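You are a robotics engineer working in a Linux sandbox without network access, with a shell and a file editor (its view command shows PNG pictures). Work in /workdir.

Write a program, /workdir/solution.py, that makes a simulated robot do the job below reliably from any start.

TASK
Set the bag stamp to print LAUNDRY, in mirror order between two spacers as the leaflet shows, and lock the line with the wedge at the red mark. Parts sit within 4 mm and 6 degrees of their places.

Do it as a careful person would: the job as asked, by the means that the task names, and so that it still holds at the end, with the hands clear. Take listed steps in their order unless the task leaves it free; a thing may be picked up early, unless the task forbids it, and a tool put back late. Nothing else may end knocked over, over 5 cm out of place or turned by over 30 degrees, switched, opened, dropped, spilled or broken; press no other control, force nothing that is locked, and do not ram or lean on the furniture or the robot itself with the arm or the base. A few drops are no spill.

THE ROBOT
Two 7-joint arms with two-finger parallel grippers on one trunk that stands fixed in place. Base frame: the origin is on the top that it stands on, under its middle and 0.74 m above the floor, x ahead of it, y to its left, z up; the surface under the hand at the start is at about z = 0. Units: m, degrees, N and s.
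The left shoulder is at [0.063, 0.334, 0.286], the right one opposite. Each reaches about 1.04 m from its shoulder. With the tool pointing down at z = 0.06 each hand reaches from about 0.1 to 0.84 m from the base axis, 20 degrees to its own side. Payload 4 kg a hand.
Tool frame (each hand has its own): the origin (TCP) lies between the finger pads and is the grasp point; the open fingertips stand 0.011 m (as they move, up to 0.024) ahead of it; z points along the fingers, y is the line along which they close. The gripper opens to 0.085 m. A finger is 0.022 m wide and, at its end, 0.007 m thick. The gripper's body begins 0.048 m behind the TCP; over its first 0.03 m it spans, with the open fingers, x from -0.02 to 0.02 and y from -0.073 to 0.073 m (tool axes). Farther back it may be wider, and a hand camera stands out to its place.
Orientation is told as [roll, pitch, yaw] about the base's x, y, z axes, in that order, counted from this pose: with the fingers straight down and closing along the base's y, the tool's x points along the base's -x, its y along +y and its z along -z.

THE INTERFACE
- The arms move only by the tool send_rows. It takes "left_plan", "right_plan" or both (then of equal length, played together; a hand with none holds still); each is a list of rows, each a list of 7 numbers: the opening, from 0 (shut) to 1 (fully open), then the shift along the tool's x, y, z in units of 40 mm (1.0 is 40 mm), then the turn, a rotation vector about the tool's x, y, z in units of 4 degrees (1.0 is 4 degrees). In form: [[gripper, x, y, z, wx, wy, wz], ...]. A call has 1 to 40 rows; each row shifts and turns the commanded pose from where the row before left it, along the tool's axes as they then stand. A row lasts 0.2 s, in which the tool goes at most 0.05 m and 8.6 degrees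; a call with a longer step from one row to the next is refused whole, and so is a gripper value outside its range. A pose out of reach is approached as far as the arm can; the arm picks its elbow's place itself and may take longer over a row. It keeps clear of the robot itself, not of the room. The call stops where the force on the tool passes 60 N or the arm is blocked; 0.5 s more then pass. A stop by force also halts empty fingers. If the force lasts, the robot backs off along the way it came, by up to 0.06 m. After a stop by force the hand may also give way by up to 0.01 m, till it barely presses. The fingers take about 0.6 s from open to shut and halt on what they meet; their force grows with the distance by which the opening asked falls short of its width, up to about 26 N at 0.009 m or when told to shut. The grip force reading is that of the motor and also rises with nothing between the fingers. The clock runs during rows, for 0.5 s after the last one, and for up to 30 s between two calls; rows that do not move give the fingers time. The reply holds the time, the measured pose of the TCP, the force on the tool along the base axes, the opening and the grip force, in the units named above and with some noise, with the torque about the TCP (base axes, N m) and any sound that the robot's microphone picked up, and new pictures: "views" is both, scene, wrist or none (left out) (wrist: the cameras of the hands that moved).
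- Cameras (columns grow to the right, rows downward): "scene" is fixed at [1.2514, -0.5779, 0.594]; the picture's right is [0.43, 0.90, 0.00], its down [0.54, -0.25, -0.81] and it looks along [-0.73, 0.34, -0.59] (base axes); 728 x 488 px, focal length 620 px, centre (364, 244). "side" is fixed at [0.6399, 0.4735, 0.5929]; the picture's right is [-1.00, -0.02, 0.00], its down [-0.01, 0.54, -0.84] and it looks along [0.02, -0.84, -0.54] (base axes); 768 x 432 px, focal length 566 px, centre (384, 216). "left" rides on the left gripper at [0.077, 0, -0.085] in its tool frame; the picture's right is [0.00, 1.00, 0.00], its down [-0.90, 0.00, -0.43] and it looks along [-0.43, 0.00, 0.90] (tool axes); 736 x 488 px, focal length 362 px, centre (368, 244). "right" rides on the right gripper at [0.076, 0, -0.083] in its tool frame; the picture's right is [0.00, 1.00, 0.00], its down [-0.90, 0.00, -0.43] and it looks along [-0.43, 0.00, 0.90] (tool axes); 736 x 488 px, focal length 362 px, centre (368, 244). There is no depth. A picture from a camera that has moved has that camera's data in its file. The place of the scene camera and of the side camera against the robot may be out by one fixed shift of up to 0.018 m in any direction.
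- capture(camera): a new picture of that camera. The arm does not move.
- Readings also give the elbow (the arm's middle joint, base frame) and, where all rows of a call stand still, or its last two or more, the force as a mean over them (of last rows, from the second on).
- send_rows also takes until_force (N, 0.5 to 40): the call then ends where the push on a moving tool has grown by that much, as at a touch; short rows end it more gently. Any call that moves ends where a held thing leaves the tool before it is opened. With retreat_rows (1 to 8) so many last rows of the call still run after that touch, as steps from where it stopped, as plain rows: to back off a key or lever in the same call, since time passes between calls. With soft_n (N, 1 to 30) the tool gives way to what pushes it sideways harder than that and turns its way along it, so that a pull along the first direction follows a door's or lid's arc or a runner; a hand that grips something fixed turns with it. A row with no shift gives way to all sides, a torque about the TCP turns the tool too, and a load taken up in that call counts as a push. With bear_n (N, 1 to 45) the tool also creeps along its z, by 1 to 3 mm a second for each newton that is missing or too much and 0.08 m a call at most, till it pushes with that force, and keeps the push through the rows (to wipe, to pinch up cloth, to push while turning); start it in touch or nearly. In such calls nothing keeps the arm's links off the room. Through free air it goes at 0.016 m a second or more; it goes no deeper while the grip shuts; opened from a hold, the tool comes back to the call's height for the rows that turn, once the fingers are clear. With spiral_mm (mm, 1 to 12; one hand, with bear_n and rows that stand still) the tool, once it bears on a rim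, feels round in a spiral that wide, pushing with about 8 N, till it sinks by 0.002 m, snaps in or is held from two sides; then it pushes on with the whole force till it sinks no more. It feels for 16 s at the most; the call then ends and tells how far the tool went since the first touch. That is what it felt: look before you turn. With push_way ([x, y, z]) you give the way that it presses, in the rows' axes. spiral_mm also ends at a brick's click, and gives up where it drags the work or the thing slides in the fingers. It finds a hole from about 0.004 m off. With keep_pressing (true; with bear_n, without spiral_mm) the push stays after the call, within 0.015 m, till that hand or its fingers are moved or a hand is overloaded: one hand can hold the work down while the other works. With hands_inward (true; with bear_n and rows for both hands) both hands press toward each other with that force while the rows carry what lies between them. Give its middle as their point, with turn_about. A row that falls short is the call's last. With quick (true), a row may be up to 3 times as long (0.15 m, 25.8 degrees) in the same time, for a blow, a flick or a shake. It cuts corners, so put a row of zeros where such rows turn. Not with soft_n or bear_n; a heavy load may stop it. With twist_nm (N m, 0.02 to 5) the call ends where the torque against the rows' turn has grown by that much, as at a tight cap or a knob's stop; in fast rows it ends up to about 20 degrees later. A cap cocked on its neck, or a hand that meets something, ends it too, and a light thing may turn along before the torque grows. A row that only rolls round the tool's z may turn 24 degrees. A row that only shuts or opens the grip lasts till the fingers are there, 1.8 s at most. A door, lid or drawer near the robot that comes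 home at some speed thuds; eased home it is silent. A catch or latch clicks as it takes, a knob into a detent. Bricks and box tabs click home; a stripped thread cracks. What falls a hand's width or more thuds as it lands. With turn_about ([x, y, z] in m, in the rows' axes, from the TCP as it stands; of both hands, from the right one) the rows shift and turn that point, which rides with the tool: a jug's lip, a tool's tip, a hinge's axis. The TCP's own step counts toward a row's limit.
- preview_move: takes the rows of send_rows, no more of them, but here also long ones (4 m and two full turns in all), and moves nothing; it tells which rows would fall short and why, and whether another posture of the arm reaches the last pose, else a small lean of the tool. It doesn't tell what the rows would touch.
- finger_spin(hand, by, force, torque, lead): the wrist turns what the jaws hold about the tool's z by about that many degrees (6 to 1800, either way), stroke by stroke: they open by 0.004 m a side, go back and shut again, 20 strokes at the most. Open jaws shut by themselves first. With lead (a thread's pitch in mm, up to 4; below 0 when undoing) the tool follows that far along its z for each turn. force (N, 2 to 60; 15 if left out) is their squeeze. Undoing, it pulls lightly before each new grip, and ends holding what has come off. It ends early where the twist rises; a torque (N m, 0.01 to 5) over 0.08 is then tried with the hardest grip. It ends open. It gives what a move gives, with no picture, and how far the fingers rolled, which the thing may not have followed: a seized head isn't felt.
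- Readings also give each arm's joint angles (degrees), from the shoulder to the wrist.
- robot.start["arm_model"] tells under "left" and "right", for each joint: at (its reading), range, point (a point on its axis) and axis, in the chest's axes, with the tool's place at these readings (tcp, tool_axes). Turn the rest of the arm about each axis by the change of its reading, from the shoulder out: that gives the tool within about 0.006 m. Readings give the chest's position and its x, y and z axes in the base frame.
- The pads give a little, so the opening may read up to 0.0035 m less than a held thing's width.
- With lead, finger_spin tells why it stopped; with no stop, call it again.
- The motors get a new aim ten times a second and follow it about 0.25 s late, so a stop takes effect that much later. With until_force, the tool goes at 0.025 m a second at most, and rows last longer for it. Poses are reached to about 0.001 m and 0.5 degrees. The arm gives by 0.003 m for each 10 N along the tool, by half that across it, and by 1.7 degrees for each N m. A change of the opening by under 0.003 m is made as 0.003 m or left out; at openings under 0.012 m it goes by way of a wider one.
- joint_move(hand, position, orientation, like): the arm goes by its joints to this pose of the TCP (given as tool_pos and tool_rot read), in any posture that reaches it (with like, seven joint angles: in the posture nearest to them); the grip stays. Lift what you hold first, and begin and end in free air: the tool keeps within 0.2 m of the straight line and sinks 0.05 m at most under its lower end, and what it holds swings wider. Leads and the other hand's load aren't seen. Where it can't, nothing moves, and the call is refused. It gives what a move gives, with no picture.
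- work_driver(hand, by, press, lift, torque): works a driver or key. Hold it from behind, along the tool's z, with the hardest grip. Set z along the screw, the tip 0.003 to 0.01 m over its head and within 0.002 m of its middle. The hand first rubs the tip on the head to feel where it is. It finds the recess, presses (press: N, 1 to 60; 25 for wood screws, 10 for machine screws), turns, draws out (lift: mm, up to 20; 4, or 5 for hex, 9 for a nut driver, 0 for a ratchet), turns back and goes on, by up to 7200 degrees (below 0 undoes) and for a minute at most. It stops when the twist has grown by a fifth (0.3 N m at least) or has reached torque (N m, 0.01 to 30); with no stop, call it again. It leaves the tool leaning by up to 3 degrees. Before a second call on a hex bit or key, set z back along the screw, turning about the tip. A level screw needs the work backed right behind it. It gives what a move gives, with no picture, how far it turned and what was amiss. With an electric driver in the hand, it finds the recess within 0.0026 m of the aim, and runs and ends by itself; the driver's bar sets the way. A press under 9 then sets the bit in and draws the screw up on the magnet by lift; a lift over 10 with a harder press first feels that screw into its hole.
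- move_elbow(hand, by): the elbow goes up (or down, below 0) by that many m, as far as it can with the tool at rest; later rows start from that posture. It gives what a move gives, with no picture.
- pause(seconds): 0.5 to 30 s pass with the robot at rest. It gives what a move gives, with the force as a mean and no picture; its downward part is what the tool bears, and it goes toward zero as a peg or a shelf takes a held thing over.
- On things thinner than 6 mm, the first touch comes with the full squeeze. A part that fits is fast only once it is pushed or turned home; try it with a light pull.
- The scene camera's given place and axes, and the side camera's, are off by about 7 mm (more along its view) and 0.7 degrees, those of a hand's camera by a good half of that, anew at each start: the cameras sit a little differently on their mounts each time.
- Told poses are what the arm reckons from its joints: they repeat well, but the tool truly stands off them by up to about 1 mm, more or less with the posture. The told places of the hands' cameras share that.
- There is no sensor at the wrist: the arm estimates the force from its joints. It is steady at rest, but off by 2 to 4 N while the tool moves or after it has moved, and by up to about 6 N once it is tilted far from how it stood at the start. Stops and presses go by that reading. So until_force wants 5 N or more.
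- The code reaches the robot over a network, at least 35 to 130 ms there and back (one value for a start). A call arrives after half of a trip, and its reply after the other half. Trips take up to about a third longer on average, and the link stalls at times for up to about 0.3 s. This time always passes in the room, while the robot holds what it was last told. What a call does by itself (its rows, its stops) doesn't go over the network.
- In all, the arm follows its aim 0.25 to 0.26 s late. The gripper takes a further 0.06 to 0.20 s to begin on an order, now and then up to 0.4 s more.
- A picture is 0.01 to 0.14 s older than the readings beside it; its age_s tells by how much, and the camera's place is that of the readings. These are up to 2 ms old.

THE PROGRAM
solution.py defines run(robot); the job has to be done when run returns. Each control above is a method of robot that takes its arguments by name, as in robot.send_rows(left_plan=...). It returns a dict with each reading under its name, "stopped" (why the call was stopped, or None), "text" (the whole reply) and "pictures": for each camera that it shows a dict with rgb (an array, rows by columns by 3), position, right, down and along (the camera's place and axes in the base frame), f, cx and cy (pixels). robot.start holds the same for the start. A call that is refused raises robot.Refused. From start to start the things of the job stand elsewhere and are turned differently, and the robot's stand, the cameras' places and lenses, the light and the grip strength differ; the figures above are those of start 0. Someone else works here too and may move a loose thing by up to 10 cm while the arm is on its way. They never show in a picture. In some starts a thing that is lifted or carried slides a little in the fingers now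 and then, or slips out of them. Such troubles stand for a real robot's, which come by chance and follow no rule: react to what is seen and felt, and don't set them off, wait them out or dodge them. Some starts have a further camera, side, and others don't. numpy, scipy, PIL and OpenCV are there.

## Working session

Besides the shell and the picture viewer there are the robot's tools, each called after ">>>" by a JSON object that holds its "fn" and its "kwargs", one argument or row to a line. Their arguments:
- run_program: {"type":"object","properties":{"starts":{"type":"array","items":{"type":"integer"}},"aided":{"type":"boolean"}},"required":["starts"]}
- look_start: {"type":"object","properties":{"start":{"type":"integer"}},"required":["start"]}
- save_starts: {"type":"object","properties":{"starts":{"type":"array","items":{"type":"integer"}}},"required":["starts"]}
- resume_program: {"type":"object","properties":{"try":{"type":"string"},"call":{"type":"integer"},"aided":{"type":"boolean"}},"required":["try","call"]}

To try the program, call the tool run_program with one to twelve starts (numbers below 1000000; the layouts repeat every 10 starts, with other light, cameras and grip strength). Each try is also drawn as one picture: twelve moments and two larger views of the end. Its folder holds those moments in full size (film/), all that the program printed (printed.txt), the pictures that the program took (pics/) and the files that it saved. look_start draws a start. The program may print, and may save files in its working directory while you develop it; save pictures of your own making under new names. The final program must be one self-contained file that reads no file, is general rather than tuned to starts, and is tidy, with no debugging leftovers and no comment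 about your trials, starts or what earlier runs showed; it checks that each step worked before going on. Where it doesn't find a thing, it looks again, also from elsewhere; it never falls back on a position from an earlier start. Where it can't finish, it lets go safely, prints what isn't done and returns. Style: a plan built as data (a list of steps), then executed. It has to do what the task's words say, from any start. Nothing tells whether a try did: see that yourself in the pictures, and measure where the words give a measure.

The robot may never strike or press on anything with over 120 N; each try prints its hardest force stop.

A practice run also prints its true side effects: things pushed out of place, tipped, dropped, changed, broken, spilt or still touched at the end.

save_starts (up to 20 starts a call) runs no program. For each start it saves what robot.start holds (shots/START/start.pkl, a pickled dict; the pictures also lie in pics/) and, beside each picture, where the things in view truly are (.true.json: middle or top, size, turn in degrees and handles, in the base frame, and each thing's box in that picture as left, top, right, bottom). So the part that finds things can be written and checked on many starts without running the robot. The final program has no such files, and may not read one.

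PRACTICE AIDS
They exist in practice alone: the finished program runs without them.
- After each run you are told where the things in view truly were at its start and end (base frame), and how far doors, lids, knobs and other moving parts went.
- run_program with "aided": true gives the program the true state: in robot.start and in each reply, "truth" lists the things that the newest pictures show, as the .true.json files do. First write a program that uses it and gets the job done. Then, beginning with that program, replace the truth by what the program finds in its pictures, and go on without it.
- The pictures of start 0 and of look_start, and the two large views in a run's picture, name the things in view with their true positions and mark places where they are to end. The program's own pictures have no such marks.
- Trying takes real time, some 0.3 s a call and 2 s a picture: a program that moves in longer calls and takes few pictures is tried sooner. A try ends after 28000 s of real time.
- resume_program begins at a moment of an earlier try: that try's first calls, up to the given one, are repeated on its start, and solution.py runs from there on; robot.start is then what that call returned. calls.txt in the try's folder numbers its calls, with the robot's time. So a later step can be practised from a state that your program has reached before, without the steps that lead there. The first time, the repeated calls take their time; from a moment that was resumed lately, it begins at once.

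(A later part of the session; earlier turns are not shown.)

```bash
cd /workdir; cat src/40_arm.py src/50_plan.py
```

```text
# ---------------------------------------------------------------- the arm

def tool_pose(position, yaw):
    """Fingers down, the hand camera looking toward yaw."""
    return shift(*position) @ turn(yaw * Z) @ POINTING_DOWN


class Arm:
    """One hand, moved along straight lines; it keeps track of the pose last commanded."""

    def __init__(self, robot, side):
        self.robot, self.side = robot, side
        self.read(robot.start)
        self.camera = Camera(inv(self.pose) @ told_camera(robot.start["pictures"][side]))
        self.aim, self.asked = self.pose, FULL_OPENING
        joints = 1000 * (np.array(robot.start["arm_model"][side]["point"]) + robot.start["chest position"])
        self.shoulder = np.array([*joints[0, :2], joints[1, 2]])
        self.upper_arm, self.forearm, self.hand = np.linalg.norm(
            np.diff([self.shoulder, joints[3], joints[5], self.position], axis=0), axis=1)

    def read(self, reply):
        rotation = Rotation.from_euler("xyz", reply[f"{self.side}_tool_rot"], degrees=True)
        position = 1000 * np.array(reply[f"{self.side}_tool_pos"])
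        self.pose = frame(position, rotation.as_matrix()) @ POINTING_DOWN
        self.opening = 1000 * reply[f"{self.side}_grip_width"]

    @property
    def position(self):
        return self.pose[:3, 3]

    def bearing(self, place):
        x, y = np.asarray(place)[:2] - self.shoulder[:2]
        return np.degrees(np.arctan2(y, x))

    def posture(self, tool):
        """With the elbow up: the length to spare, and the wrist's swivel, bend and roll."""
        wrist = apply(tool, -self.hand * Z)
        length = np.linalg.norm(wrist - self.shoulder)
        rise = np.arcsin((wrist[2] - self.shoulder[2]) / length)
        dip = np.arccos(min(1, (self.forearm ** 2 + length ** 2 - self.upper_arm ** 2)
                            / (2 * self.forearm * length)))
        forearm = turn(self.bearing(wrist) * Z) @ turn((90 + np.degrees(dip - rise)) * Y)
        axes = forearm[:3, :3].T @ tool[:3, :3]
        swivel, bend, roll = np.degrees([np.arctan2(axes[1, 2], axes[0, 2]), np.arccos(axes[2, 2]),
                                         np.arctan2(axes[2, 1], axes[2, 0])])
        return self.upper_arm + self.forearm - length, swivel, bend, roll

    def strain(self, tool):
        """Zero where the arm is at ease, growing toward its limits, infinite beyond them."""
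        spare, swivel, bend, roll = self.posture(tool)
        margins = np.array([(spare - 25) / 30, (470 - spare) / 20, (110 - abs(swivel)) / 30,
                            (bend - 6) / 14, (108 - bend) / 12, (158 - abs(roll)) / 25])
        return np.inf if margins.min() < 0 else float(10 * np.sum(np.maximum(1 - margins, 0) ** 2))

    def way(self, start, goal):
        """Poses from start to goal, turning whichever way keeps the wrist within its range."""
        def level(tool):
            return turn(-heading(tool) * Z) @ frame(rotation=tool[:3, :3])

        def poses(swing):
            count = int(max(abs(swing) / 20, apart(start[:3, 3], goal[:3, 3]) / 120, 2))
            lean = between(level(start), level(goal))
            return [shift(*(1 - t) * start[:3, 3] + t * goal[:3, 3]) @ turn((heading(start) + t * swing) * Z)
                    @ level(start) @ twist(t * lean) for t in np.linspace(0, 1, count + 1)]

        def winding(way):
            return np.abs(np.unwrap([self.posture(tool)[3] for tool in way], period=360)).max()

        swing = wrap(heading(goal) - heading(start))
        short, long = poses(swing), poses(swing - np.copysign(360, swing))
        return (short if winding(short) < max(170, winding(long)) else long)[1:]

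    def send(self, rows, **options):
        """Play the rows; tell why they were stopped, if they were."""
        for first in range(0, len(rows), 40):
            reply = self.robot.send_rows(**{f"{self.side}_plan": rows[first:first + 40]}, **options)
            self.read(reply)
            if reply["stopped"]:
                return reply["stopped"]
        return None

    def row(self, step=np.zeros(6)):
        return [self.asked / FULL_OPENING, *(step[:3] / 40).tolist(), *(step[3:] / 4).tolist()]

    def follow(self, poses, pace=40.0, **options):
        """Go through the poses at pace mm a row; tell why the arm stopped, if it did."""
        rows, here, length = [], self.aim, 0.0
        for goal in poses:
            step = between(here, goal)
            distance, angle = np.linalg.norm(step[:3]), np.linalg.norm(step[3:])
            count = int(np.ceil(max(distance / pace, angle / 8.0, 1)))
            way = [here @ twist(step * k / count) for k in range(count + 1)]
            rows += [self.row(between(a, b)) for a, b in zip(way, way[1:])]
            here, length = goal, length + distance + 3 * angle
        stopped = self.send(rows, **options)
        trust = 1.0 if stopped else np.clip(length / 150, 0.3, 1.0)
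        self.aim = here @ twist(trust * between(here, self.pose))
        return stopped

    def travel(self, goal, pace=40.0):
        stopped = self.follow(self.way(self.aim, goal), pace)
        error = between(goal, self.pose)
        if stopped or np.linalg.norm(error[:3]) > 8 or np.linalg.norm(error[3:]) > 5:
            raise Trouble(stopped or "the hand did not get to where it was sent")

    def feel(self, goal, pace=3.0, force=6.0):
        """Go gently toward the goal, stopping at a touch; tell by how much it fell short."""
        self.follow([goal], pace, until_force=force)
        return np.linalg.norm(goal[:3, 3] - self.position)

    def rise(self, height, pace=15.0):
        self.follow([shift(z=height) @ self.aim], pace)

    def grip(self, opening):
        self.asked = float(np.clip(opening, 0, FULL_OPENING))
        self.send([self.row()])

    def look(self):
        self.send([self.row()])
        view = View(self.robot.capture(camera=self.side)["pictures"][self.side], self.camera, self.opening)
        self.pose = view.tool
        return view


# ---------------------------------------------------------------- choosing grips and places

HOVER = 43.0                       # how far above a grip the hand looks and carries
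PLAY = 7.0                         # how much wider than the part the fingers open
DETOUR = 45.0                      # the cost of setting a part down and gripping it anew


@dataclass
class Move:
    """A grip (the tool in the part's frame) and where to set the part; no goal means its slot."""
    cost: float
    pose: np.ndarray = None
    grip: np.ndarray = None
    width: float = LENGTH
    goal: np.ndarray = None


def cheapest(moves):
    return min(moves, key=lambda move: move.cost, default=Move(np.inf))


def pad_overlap(part, grip, width):
    """The area of the part's side under a pad, and how far that lies from the side's middle."""
    across = np.abs(grip[:3, 1]).argmax()
    spots = np.insert(level_grid((0, 0), 0.45, 0.09).reshape(-1, 2), across, 0, axis=1) * part.size
    x, _, z = apply(inv(grip), spots + part.size[2] / 2 * Z).T
    under = (np.abs(x) < FINGER_WIDTH / 2) & (z < tip_length(width))
    off_middle = np.linalg.norm(spots[under].mean(0)) if under.any() else np.inf
    return under.mean() * part.size.prod() / width, off_middle


class Planner:
    def __init__(self, arm, stock):
        self.arm, self.stock, self.failed = arm, stock, []

    def cost(self, tool, width, part=None):
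        """How awkward it is to have the opened hand there, and to come down to there."""
        strain = self.arm.strain(tool) + self.arm.strain(shift(z=HOVER) @ tool)
        if not np.isfinite(strain):
            return np.inf
        points = apply(tool, hand_points(width + PLAY))
        low = points[points[:, 2] < 60]
        near = [thing for thing in self.stock.things
                if thing is not part and thing.distance(tool[:3, 3]) < 170]
        gap = min([low[:, 2].min(initial=9)] + [thing.distance(low).min(initial=9) for thing in near])
        if gap < 0.5:
            return np.inf
        repeats = sum(np.abs(between(tool, failed)).max() < 5 for failed in self.failed)
        return strain + 5 * max(3 - gap, 0) ** 2 + self.stock.site.risk(points) + DETOUR * repeats

    def next_move(self, part, to_seat):
        """Straight to its slot where that can be done, else to a free place on the table."""
        direct = self.seating(part) if to_seat else Move(np.inf)
        return direct if direct.cost < DETOUR else cheapest([direct, self.shifting(part)])

    def seating(self, part):
        """Fingers on the part's ends, above the rim and clear of the part before it in the line."""
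        if quarter_turns_from_upright(part.kind, part.pose) > 0.1:
            return Move(np.inf)
        upright = part.pose if tilt(part.pose) < 90 else part.pose @ shift(z=part.size[2]) @ UPSIDE_DOWN
        aside = max(0, (FINGER_WIDTH - WIDTH[part.kind]) / 2 + 1.5)
        over = shift(aside, 0, RIM - FLOOR + 2 + tip_length(LENGTH))
        target = self.stock.chase.pose @ slot(self.stock.set_count)
        moves = []
        for yaw in (0, 180):
            grip = over @ turn(yaw * Z) @ POINTING_DOWN
            hand = apply(target @ grip, hand_points(LENGTH + PLAY))
            arrival = (self.arm.strain(target @ grip) + self.arm.strain(shift(z=HOVER) @ target @ grip)
                       + self.stock.site.risk(hand))
            for half_turn in (0, 180) if part.kind in SAME_TURNED_ROUND else (0,):
                pose = upright @ turn(half_turn * Z)
                swing = abs(self.arm.posture(pose @ grip)[3] - self.arm.posture(target @ grip)[3])
                moves.append(Move(self.cost(pose @ grip, LENGTH, part) + arrival + swing / 100, pose, grip))
        return cheapest(moves)

    def shifting(self, part):
        """The best way to bring the part to a free place, as near upright as one grip allows."""
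        options = []
        for axes, width in self.approaches(part):
            for attitude in (UPRIGHT, *ON_A_SIDE, UPSIDE_DOWN):
                then = attitude @ axes
                if abs(then[2, 1]) < 0.05 and tilt(then @ POINTING_DOWN) < 56:
                    laid = laid_down(part.kind, attitude).pose
                    move = cheapest(self.grips(part, axes, width, laid))
                    move.cost += DETOUR * (1 + 4 * quarter_turns_from_upright(part.kind, attitude))
                    options.append(move)
        best, spots = Move(np.inf), self.free_spots(part)
        for move in sorted(options, key=lambda option: option.cost):
            if move.cost < best.cost:
                best = cheapest([best, self.staging(part, move, spots)])
        return best

    def approaches(self, part):
        """Turns of the tool, in the part's frame, with the fingers closing along a level axis."""
        for axis, width in zip(np.eye(3), part.size):
            if abs(part.pose[2, :3] @ axis) < 0.5 and not (axis[2] and part.kind != "spacer"):
                down = unit(-part.pose[2, :3] + (part.pose[2, :3] @ axis) * axis)
                for across, lean in itertools.product((axis, -axis), range(-50, 51, 10)):
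                    axes = np.c_[np.cross(across, down), across, down]
                    yield frame(rotation=axes) @ turn(lean * Y), float(width)

    def grips(self, part, axes, width, laid):
        """Grips with the tool turned so, that also keep the hand off the table when the part is laid."""
        middle = shift(z=part.size[2] / 2) @ axes
        if not np.isfinite(self.arm.strain(part.pose @ middle @ shift(z=-tip_length(width)))):
            return
        for aside in (0, 3, -3, 6, -6):
            for depth in range(8, -13, -2):
                grip = middle @ shift(aside, 0, depth - tip_length(width))
                area, off_middle = pad_overlap(part, grip, width)
                if area < 45:
                    break
                if apply(laid @ grip, hand_points(width))[:, 2].min() > 2.5:
                    cost = self.cost(part.pose @ grip, width, part)
                    if np.isfinite(cost):
                        leaning = sum(tilt(pose @ grip @ POINTING_DOWN) ** 2 for pose in (part.pose, laid))
                        yield Move(cost + 1500 / area + off_middle + leaning / 300, part.pose, grip, width, laid)
                        break

    def free_spots(self, part):
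        """A few roomy places, well apart, where the arm works at ease."""
        site = self.stock.site
        room = site.room([thing for thing in self.stock.things if thing is not part])
        reach = apart(site.grid, self.arm.shoulder)
        detour = apart(site.grid, part.middle) + apart(site.grid, self.stock.chase.middle)
        merit = np.minimum(room, 70) - detour / 25 - np.abs(reach - 540) / 20
        merit = np.where((room > 30) & (reach > 380) & (reach < 660), 200 + merit, 0)
        return [site.grid[cell] for cell in peaks(merit, 25 / site.CELL, 1, 6)]

    def staging(self, part, move, spots):
        """Complete a move that tells how the part is to lie: where, and turned which way."""
        start, moves = shift(z=HOVER) @ move.pose @ move.grip, []
        for rank, spot in enumerate(spots):
            for yaw in (45, 135, 225, 315):
                goal = standing(*spot, self.arm.bearing(spot) + yaw) @ move.goal
                cost = move.cost + 2 * rank + self.cost(goal @ move.grip, move.width, part)
                if np.isfinite(cost):
                    way = self.arm.way(start, shift(z=HOVER) @ goal @ move.grip)
                    cost += min(max(map(self.arm.strain, way)), 100) + len(way) / 2
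                    moves.append(Move(cost, move.pose, move.grip, move.width, goal))
        return cheapest(moves)

    def vantage(self, place, yaw, aside, heights):
        """The lowest safe tool pose from which the camera sees the place, looking toward yaw."""
        outward = turn(self.arm.bearing(place) * Z)
        for height, lean in itertools.product(heights, (0, 15, 30, 45)):
            tool = (shift(*place[:2]) @ outward @ turn(-lean * Y) @ inv(outward)
                    @ turn(yaw * Z) @ tool_pose((-aside, 0, height), 0))
            hand = apply(tool, hand_points(FULL_OPENING))
            if np.isfinite(self.arm.strain(tool)) and hand[:, 2].min() > 55:
                if self.stock.site.risk(hand) < 1:
                    return tool
        return None
```

```bash
cd /workdir; cat src/60_job.py; cat hooks.py; cat mk.sh ed.py dv.py
```

```text
# ---------------------------------------------------------------- the job

SURVEY_HEIGHT = 290.0
SURVEYS = [                        # distance and bearing from the shoulder, yaw against that bearing
    [(550, -10, 90), (550, 8, 90), (550, 26, 90), (550, 26, 270), (550, 8, 270), (550, -10, 270)],
    [(620, -25, 50), (620, 0, 50), (620, 35, 130), (430, 35, 180), (430, 0, 230), (620, -15, 310),
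     (620, 10, 310)],
]
SURVEYED = 430.0                   # radius of the area that a survey covers
NEARBY = 140.0                     # and of that seen in a look round one place
ATTEMPTS = 12
WEDGE_PUSH = 25.0


class Job:
    def __init__(self, robot):
        self.arm, self.idle_arm = Arm(robot, "right"), Arm(robot, "left")
        self.stock = Stock()
        self.planner = Planner(self.arm, self.stock)
        self.middle = self.arm.shoulder + 550 * X + 50 * Y
        self.hold, self.width, self.busy_at = None, None, None

    # -------- looking

    def make_room(self):
        """Both hands go up, and the idle one aside, out of the pictures and out of the way."""
        for arm in (self.idle_arm, self.arm):
            arm.travel(tool_pose((*arm.position[:2], SURVEY_HEIGHT + 40), heading(arm.pose)))
        idle = self.idle_arm
        idle.travel(tool_pose((*(idle.shoulder[:2] + [340, -30]), idle.position[2]), heading(idle.pose)))

    def survey(self, stations):
        arm, views = self.arm, []
        self.open_wide()
        for distance, bearing, yaw in stations:
            place = apply(shift(*arm.shoulder) @ turn(bearing * Z), distance * X)
            arm.travel(tool_pose((*place[:2], SURVEY_HEIGHT), bearing + yaw))
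            views.append(arm.look())
        return views

    def find_the_kit(self):
        """Survey the table, and find from the same pictures how the camera sits on the hand."""
        stock, camera, views = self.stock, self.arm.camera, []
        for stations in SURVEYS:
            views += self.survey(stations)
            camera.learn_table_colour(views)
            stock.chase, stock.loose = None, merge_letters(camera, views)
            calibrate(camera, views, stock.loose, (3, 2, 2))
            stock.site = Site(views, stock.things, self.middle, SURVEYED)
            stock.take(views, self.middle, SURVEYED)
            if not stock.missing:
                break
        self.require("chase")
        stock.site = Site(views, stock.things, self.middle, SURVEYED)
        views += self.look_round(stock.chase.middle)
        calibrate(camera, views, stock.things, (3, 3, 2, 2))

    def open_wide(self):
        if not self.stock.held:
            self.arm.asked = FULL_OPENING

    def look_round(self, place):
        """Look at the place from four sides and take stock there."""
        arm, views = self.arm, []
        self.open_wide()
        yaws = (50, 135, 225, 310) if arm.posture(arm.aim)[3] < 0 else (310, 225, 135, 50)
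        for yaw in yaws:
            tool = self.planner.vantage(place, arm.bearing(place) + yaw, 45, (130, 170, 220, SURVEY_HEIGHT))
            if tool is not None:
                arm.travel(tool)
                views.append(arm.look())
        if views:
            self.stock.take(views, place, NEARBY)
        return views

    def require(self, kind):
        """Survey again, and from other places, while one of this kind is missing."""
        for stations in SURVEYS:
            if kind in self.stock.missing:
                self.stock.take(self.survey(stations), self.middle, SURVEYED)
        if kind in self.stock.missing:
            raise GiveUp(f"the {kind} is nowhere to be seen")

    def overlook_chase(self, half_turn=0):
        """A picture of the whole chase, looking along it."""
        arm, chase = self.arm, self.stock.chase
        self.open_wide()
        near = heading(arm.aim) + half_turn
        yaws = sorted((heading(chase.pose) + k for k in (0, 180, 90, 270)),
                      key=lambda yaw: abs(wrap(yaw - near)))
        for yaw in yaws:
            tool = self.planner.vantage(chase.middle, yaw, 0, (125, 150))
            if tool is not None:
                arm.travel(tool)
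                return arm.look()
        arm.travel(tool_pose((*chase.middle[:2], 150), arm.bearing(chase.middle) + 180))
        return arm.look()

    def check_line(self, views, count):
        """Keep as set only those parts that the pictures show in their places."""
        stock = self.stock
        stock.set_count = count
        if not stock.confirm(stock.chase, views):
            raise Trouble("the chase is not where it was")
        stock.set_count = stock.count_seated(views, count)
        if stock.set_count < count:
            raise Trouble(f"the {LINE[stock.set_count]} does not sit in its place")

    def check_hold(self, view):
        """See how the part sits in the fingers; it may have slid."""
        part, others = self.stock.held, self.stock.things
        self.check_grip()
        part.pose = view.tool @ self.hold
        firm = refine(Thing(part.kind, part.pose), [view], others, FIRMLY_HELD, view.tool)
        pivot = frame(part.middle, view.tool[:3, :3])
        slips = itertools.product((-4, 0, 4), (0, 4, 8), (-15, 0, 15))
        guesses = [Thing(part.kind, pivot @ shift(x, 0, z) @ turn(pitch * Y) @ inv(pivot) @ part.pose)
                   for x, z, pitch in slips]
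        slid = max((refine(guess, [view], others, SLID, view.tool, (6, 4, 3, 2, 2)) for guess in guesses),
                   key=lambda guess: edge_support(guess, [view], others))
        supports = [edge_support(fit, [view], others) for fit in (firm, slid)]
        if max(supports) < 0.5:
            raise Trouble(f"the {part.kind} does not sit in the fingers as it should")
        part.pose = (slid if supports[1] > supports[0] + 0.08 else firm).pose
        self.hold = inv(view.tool) @ part.pose

    def check_grip(self):
        if abs(self.arm.opening - self.width) > 3.5:
            raise Trouble(f"the {self.stock.held.kind} is not in the fingers")

    # -------- moving parts

    def set_parts(self, count):
        """Go on, making good whatever goes wrong, till the first count parts sit in the chase."""
        troubled = False
        for _ in range(ATTEMPTS):
            try:
                if troubled:
                    self.recover()
                troubled = False
                if self.stock.set_count < count:
                    self.advance()
                if self.stock.set_count >= count:
                    return
            except Trouble as trouble:
                print(f"{trouble}; looking again")
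                troubled = True
        raise GiveUp(f"the {LINE[min(self.stock.set_count, count - 1)]} could not be set")

    def advance(self):
        """Move one part: the next of the line, or one that is in its way."""
        stock = self.stock
        kind = LINE[stock.set_count]
        self.require("chase")
        self.require(kind)
        strays = [part for part in stock.loose if stock.on_chase(part)]
        options = []
        for part in strays or [part for part in stock.loose if part.kind == kind]:
            to_seat = part.kind == kind and len(strays) < 2
            options.append((self.planner.next_move(part, to_seat), part))
        move, part = min(options, key=lambda option: option[0].cost)
        self.busy_at = part.middle
        if not np.isfinite(move.cost):
            raise Trouble(f"there is no way to grip the {part.kind}")
        self.pick(part, move)
        if move.goal is None:
            self.seat()
        else:
            self.set_down(move.goal)

    def pick(self, part, move):
        arm, stock = self.arm, self.stock
        part.pose, arm.asked = move.pose, move.width + PLAY
        arm.travel(shift(z=HOVER) @ part.pose @ move.grip)
        view = arm.look()
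        if not stock.confirm(part, [view]):
            raise Trouble(f"the {part.kind} is not where it was")
        tool = part.pose @ move.grip
        arm.travel(shift(z=HOVER - 10) @ tool)
        if arm.feel(tool, pace=4) > 2:
            self.planner.failed.append(tool)
            raise Trouble(f"the fingers met something beside the {part.kind}")
        arm.grip(move.width - 10)
        if abs(arm.opening - move.width) > 3.5:
            self.planner.failed.append(tool)
            raise Trouble(f"the fingers missed the {part.kind}")
        stock.loose.remove(part)
        stock.held, self.width = part, move.width
        self.hold = shift(z=(inv(arm.pose) @ tool)[2, 3]) @ inv(move.grip)

    def carry(self, pose):
        """Lift the held part and bring it over this pose."""
        arm = self.arm
        try:
            arm.travel(shift(z=HOVER) @ arm.aim, pace=12)
            self.check_grip()
            arm.travel(shift(z=HOVER - FLOOR * (pose[2, 3] > 5)) @ pose @ inv(self.hold), pace=20)
        finally:
            self.busy_at = arm.position

    def release(self):
        self.arm.grip(self.width + PLAY)
        self.stock.held = None
        self.arm.rise(HOVER)

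    def set_down(self, goal):
        arm, stock, part = self.arm, self.stock, self.stock.held
        self.carry(goal)
        self.check_hold(arm.look())
        tool = goal @ inv(self.hold)
        arm.feel(shift(z=4) @ tool, pace=4)
        arm.feel(shift(z=-3) @ tool, pace=1)
        self.release()
        part.pose = goal
        stock.loose.append(part)
        if not stock.confirm(part, [arm.look()]):
            raise Trouble(f"the {part.kind} does not lie as it was set down")

    def seat(self):
        """Lower the held part into the pocket with a gap, and slide it up against the line."""
        arm, stock = self.arm, self.stock
        index = stock.set_count
        gap = 0.0 if LINE[index] == "wedge" else 3.5

        def tool(along, above):
            return stock.chase.pose @ slot(index) @ shift(along, 0, above) @ inv(self.hold)

        self.carry(stock.chase.pose @ slot(index) @ shift(gap))
        for _ in range(3):
            view = arm.look()
            self.check_hold(view)
            if not stock.confirm(stock.chase, [view], ACROSS_ONLY):
                raise Trouble("the chase is not where it was")
            over_rim = tool(gap, RIM - FLOOR + 3)
            if np.abs(between(arm.pose, over_rim)).max() < 1.0:
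                break
            if arm.feel(over_rim, pace=4) > 3:
                raise Trouble(f"the {LINE[index]} met something above the chase")
        if arm.feel(tool(gap, 1), pace=2) > 4:
            raise Trouble(f"the {LINE[index]} does not go into the pocket")
        if gap:
            arm.feel(tool(-0.3, 1), pace=1)
        arm.feel(shift(z=-3) @ arm.aim, pace=1)
        self.release()
        self.check_line([self.overlook_chase()], index + 1)

    def put_away(self):
        """Let go safely: set what is in the fingers on the table, then lift the hand."""
        arm, stock, part = self.arm, self.stock, self.stock.held
        if part and abs(arm.opening - self.width) < 3.5:
            part.pose, stock.held = arm.pose @ self.hold, None
            attitude = min((UPRIGHT, *ON_A_SIDE, UPSIDE_DOWN),
                           key=lambda turned: tilt(part.pose @ inv(turned)))
            laid = Move(0, part.pose, inv(self.hold), self.width, laid_down(part.kind, attitude).pose)
            goal = self.planner.staging(part, laid, self.planner.free_spots(part)).goal
            stock.held = part
            if goal is not None:
                self.carry(goal)
            arm.feel(shift(z=-HOVER - 10) @ arm.aim, pace=2)
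            self.busy_at = arm.position
            self.release()
        else:
            stock.held = None
            arm.grip(max(arm.asked, arm.opening + PLAY / 2))
            arm.rise(max(0, 85 - arm.position[2]))

    def recover(self):
        """After a trouble, empty the hand and see how things stand, there and in the chase."""
        stock, trouble_at = self.stock, self.busy_at
        self.put_away()
        places = [self.busy_at] + [trouble_at] * int(apart(trouble_at, self.busy_at) > 50)
        for place in places:
            self.look_round(place)
        self.require("chase")
        if stock.missing or stock.chase.distance(at_level(trouble_at[:2], 0.0)) < 60:
            self.busy_at = stock.chase.middle
            self.check_line([self.overlook_chase()], stock.set_count)

    # -------- finishing

    def lock(self):
        """Press the wedge home with the shut fingertips, and see that all sits as it should."""
        arm, stock = self.arm, self.stock
        for _ in range(3):
            self.set_parts(len(LINE))
            self.busy_at = stock.chase.middle
            try:
                self.press_wedge()
                self.check_line([self.overlook_chase(), self.overlook_chase(180)], len(LINE))
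                return
            except Trouble as trouble:
                print(f"{trouble}; looking again")
                self.recover()
        raise GiveUp("the wedge could not be pressed home")

    def press_wedge(self):
        arm = self.arm
        top = self.stock.chase.pose @ slot(len(LINE) - 1) @ shift(z=HEIGHT["wedge"] + tip_length(0))
        tool = min((top @ turn(yaw * Z) @ POINTING_DOWN for yaw in (0, 180)),
                   key=lambda pose: arm.strain(pose) + abs(wrap(heading(pose) - heading(arm.aim))) / 20)
        arm.asked = 0.0
        arm.travel(shift(z=25) @ tool)
        arm.feel(shift(z=-2) @ tool, pace=2)
        arm.feel(shift(z=-15) @ tool, pace=1, force=WEDGE_PUSH)
        standing_out = arm.position[2] - tool[2, 3]
        arm.rise(HOVER)
        if abs(standing_out) > 2.5:
            raise Trouble("the wedge is not at the height of a seated one")

    def withdraw(self):
        self.put_away()
        self.arm.asked = FULL_OPENING
        self.arm.rise(max(0, 180 - self.arm.position[2]), pace=40)


PLAN = [
    ("make room", Job.make_room, ()),
    ("find the kit", Job.find_the_kit, ()),
    *[(f"set the {kind}", Job.set_parts, (count,)) for count, kind in enumerate(LINE, 1)],
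    ("lock the line", Job.lock, ()),
]


def run(robot):
    job = Job(robot)
    for number, (_, step, arguments) in enumerate(PLAN):
        try:
            step(job, *arguments)
        except (Trouble, GiveUp, robot.Refused) as reason:
            print(f"Stopped: {reason}. Not done: {', '.join(name for name, _, _ in PLAN[number:])}.")
            break
    else:
        print(f"The stamp is set to print {WORD} and locked.")
    job.withdraw()


# ======== dev hooks
import pickle as _pickle, traceback as _tb, copy as _copy, time as _time
_LOG = open('dbg.txt', 'w'); _N = [0]; _SNAP = []
def _f(p, n=1): return np.round(p, n).tolist()
def _d(*a): print('[%d]' % _N[0], *a, file=_LOG, flush=True)
class _Rec:
    def __init__(s, robot):
        s._r = robot; s.start = robot.start; s.Refused = robot.Refused; s.log = []; s.last = robot.start
    def __getattr__(s, name):
        f = getattr(s._r, name)
        def call(**kw):
            r = f(**kw); _N[0] += 1
            q = {k: v for k, v in r.items() if k != 'pictures'}
            q['pictures'] = {c: {k: v for k, v in p.items() if k != 'rgb'} | {'png': cv2.imencode('.png', p['rgb'])[1]} for c, p in r.get('pictures', {}).items()}
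            s.log.append((name, kw, q))
            if 't' in r: s.last = r
            if r.get('stopped'): _d('STOPPED', r["stopped"][:95])
            for line in r['text'].split('\n'):
                if line and not line.startswith(('t:', 'left', 'right', 'chest', 'taken', 'stopped')): _d('TEXT', line[:200])
            return r
        return call
def _wrap(cls, name, after):
    f = getattr(cls, name)
    def g(self, *a, **k):
        before = after(self, a, k, None, None)
        r = f(self, *a, **k); after(self, a, k, r, before if before is not None else 0); return r
    setattr(cls, name, g)
def _confirm(s, a, k, r, b):
    if b is None: return a[0].pose
    o = [t for t in s.things + [s.held] if t and t is not a[0]]
    if len(a[1]) < 2 or not r: _d('confirm', a[0].kind, r, _f(between(b, a[0].pose)), round(shape_support(a[0], a[1], o), 2))
def _hold(s, a, k, r, b):
    if b is None: return s.hold
    _d('hold', _f(between(b, s.hold)), round(edge_support(s.stock.held, a, s.stock.things), 2))
def _feel(s, a, k, r, b):
    if b is not None: _d('feel', _f(between(a[0], s.pose)), _f(s.robot.last['right_contact_force']))
def _pick(s, a, k, r, b):
    if b is None:
        _d('PICK', a[0].kind, _f(a[0].middle, 0), 'tilt %.0f cost %.0f lean %.0f w %.0f' % (tilt(a[0].pose), a[1].cost, tilt(a[1].pose @ a[1].grip @ POINTING_DOWN), a[1].width), None if a[1].goal is None else (_f(a[1].goal[:3, 3], 0), round(tilt(a[1].goal))), _f(s.arm.posture(a[1].pose @ a[1].grip), 0))
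    else: _d('  joints', _f(s.arm.robot.last['right_joint angles'], 0), 'w', round(s.arm.opening, 1))
def _count(s, a, k, r, b):
    if b is None: return
    line = [Thing(LINE[i], s.chase.pose @ slot(i)) for i in range(a[1])]; out = []
    for i, m in enumerate(line):
        if i < a[1] - 1 and len(a[0]) < 2 and i != r: continue
        o = [s.chase, *line[:i], *line[i + 1:]]; p = refine(Thing(m.kind, m.pose), a[0], o, IN_POCKET, m.pose)
        out.append((m.kind, _f(between(m.pose, p.pose)), round(shape_support(p, a[0], o), 2)))
    _d('SEATED', r, 'of', a[1], out)
def _take(s, a, k, r, b):
    if b is None:
        _SNAP.append((_N[0], len(a[0]), a[1], a[2], [(t.kind, t.pose) for t in s.loose], s.chase and s.chase.pose, s.set_count, a[0][0].camera.error, a[0][0].camera.table_warmth)); return {id(t) for t in s.loose}
    _d('TAKE', len(a[0]), 'missing', s.missing, 'new', [(t.kind, _f(t.middle), round(tilt(t.pose)), round(evidence(t, a[0], s.things), 2)) for t in s.loose if id(t) not in b], 'cam', _f(a[0][0].camera.error, 2))
_wrap(Stock, 'confirm', _confirm); _wrap(Job, 'check_hold', _hold); _wrap(Arm, 'feel', _feel); _wrap(Job, 'pick', _pick)
_wrap(Stock, 'count_seated', _count); _wrap(Stock, 'take', _take)
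_print = print
def print(*a, **k):
    if 'file' in k: return _print(*a, **k)
    _print('[%d]' % _N[0], *a); _d('PRINT', *a)
_run = run
def run(robot):
    rec = _Rec(robot)
    try:
        _run(rec)
    except Exception:
        print(_tb.format_exc())
    finally:
        _pickle.dump((robot.start, rec.log), open('rec.pkl', 'wb')); _pickle.dump(_SNAP, open('snap.pkl', 'wb'))
#!/bin/sh
cd /workdir; cat src/*.py "$@" > solution.py; python -c "import ast;ast.parse(open('solution.py').read())" && wc -l solution.py
def sub(p,*pairs):
    p='/workdir/src/'+p; s=open(p).read()
    for a,b in pairs:
        assert a in s,(p,a)
        s=s.replace(a,b)
    open(p,'w').write(s)
def cut(p,a,b,new):
    p='/workdir/src/'+p; s=open(p).read()
    i=s.index(a); j=s.index(b,i) if b else len(s)
    open(p,'w').write(s[:i]+new+s[j:])
"""offline helpers"""
import pickle,cv2,numpy as np,importlib,sys,glob
def build():
    src=''.join(open(f).read() for f in sorted(glob.glob('/workdir/src/*.py')))
    open('/workdir/core.py','w').write(src)
build()
from core import *
import core
def draw(view,things,scale=1,grip=False,color=(0,255,0)):
    im=cv2.resize(view.rgb,None,fx=scale,fy=scale,interpolation=cv2.INTER_CUBIC)
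    if grip:
        g=np.stack(np.meshgrid(np.arange(0,736,3),np.arange(0,488,3)),-1).reshape(-1,2)
        P=apply(view.pose,np.c_[(g-view.centre)/view.focal,np.ones(len(g))]*300)
        for u in g[~view.shows(P)]: im[int(u[1]*scale),int(u[0]*scale)]=(255,0,255)
    for t in things:
        i,px,n=view.edges(t,things)
        if not len(i): continue
        o=view.find_edges(px,n,t.shape.cues[i],2)
        for p,e,nn in zip(px,o,n):
            c=color if abs(e)<1.2 else (255,0,0)
            q=tuple(np.round(((p+.5)*scale-.5)*16).astype(int))
            cv2.circle(im,q,16 if scale>1 else 8,c,-1,cv2.LINE_AA,4)
    return im
def save(ims,f,cols=2):
    h=max(i.shape[0] for i in ims);w=max(i.shape[1] for i in ims)
    M=np.zeros((h*((len(ims)+cols-1)//cols),w*cols,3),np.uint8)
    for k,i in enumerate(ims): M[k//cols*h:k//cols*h+i.shape[0],k%cols*w:k%cols*w+i.shape[1]]=i
    cv2.imwrite(f,M[...,::-1])
def load(run,mount=None):
    """views by call number"""
    start,log=pickle.load(open(glob.glob(f'/workdir/runs/{run}*/rec.pkl')[0],'rb'))
    last=start;out={}
    tool=frame(1000*np.array(last['right_tool_pos']),Rotation.from_euler('xyz',last['right_tool_rot'],degrees=True).as_matrix())@POINTING_DOWN
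    mount=mount or Camera(inv(tool)@told_camera(start['pictures']['right']))
    for n,(name,kw,r) in enumerate(log,1):
        if 't' in r: last=r
        if 'right' in r['pictures']:
            p=dict(r['pictures']['right']);p['rgb']=cv2.imdecode(p['png'],1)
            tool=frame(1000*np.array(last['right_tool_pos']),Rotation.from_euler('xyz',last['right_tool_rot'],degrees=True).as_matrix())@POINTING_DOWN
            out[n]=View(p,mount,1000*last['right_grip_width']);out[n].truth=r.get('truth');out[n].n=n
    return out,start,log
def truths(truth):
    out = []
    for t in truth:
        n = t['name'].split()
        k = n[1].upper() if n[0] == 'letter' else {'spacer': 'spacer', 'locking': 'wedge', 'stamp': 'chase'}.get(n[0])
        if k and k in SHAPES: out.append(Thing(k, standing(t['centre'][0] * 1000, t['centre'][1] * 1000, t['yaw'])))
    return out
def alltruth(V):
    d={}
    for v in V.values():
        for t in v.truth or []: d[(t['name'],tuple(t['centre']))]=t
    return list(d.values())
SURV=(0,2,3,4,5,6,7,8,11,15)
def fmt(p,n=1): return np.round(p,n).tolist()
def loadrun(run):
    V,st,log=load(run); snap=pickle.load(open(glob.glob(f'/workdir/runs/{run}*/snap.pkl')[0],'rb'))
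    cam=next(iter(V.values())).camera; cam.error,cam.table_warmth=snap[-1][-2:]
    return V,st,log,snap
def crop(view,things,pt,size=500,scale=2):
    c=view.project(np.asarray(pt,float))*scale
    return cv2.getRectSubPix(draw(view,things,scale),(size,size),(float(c[0]),float(c[1])))
```

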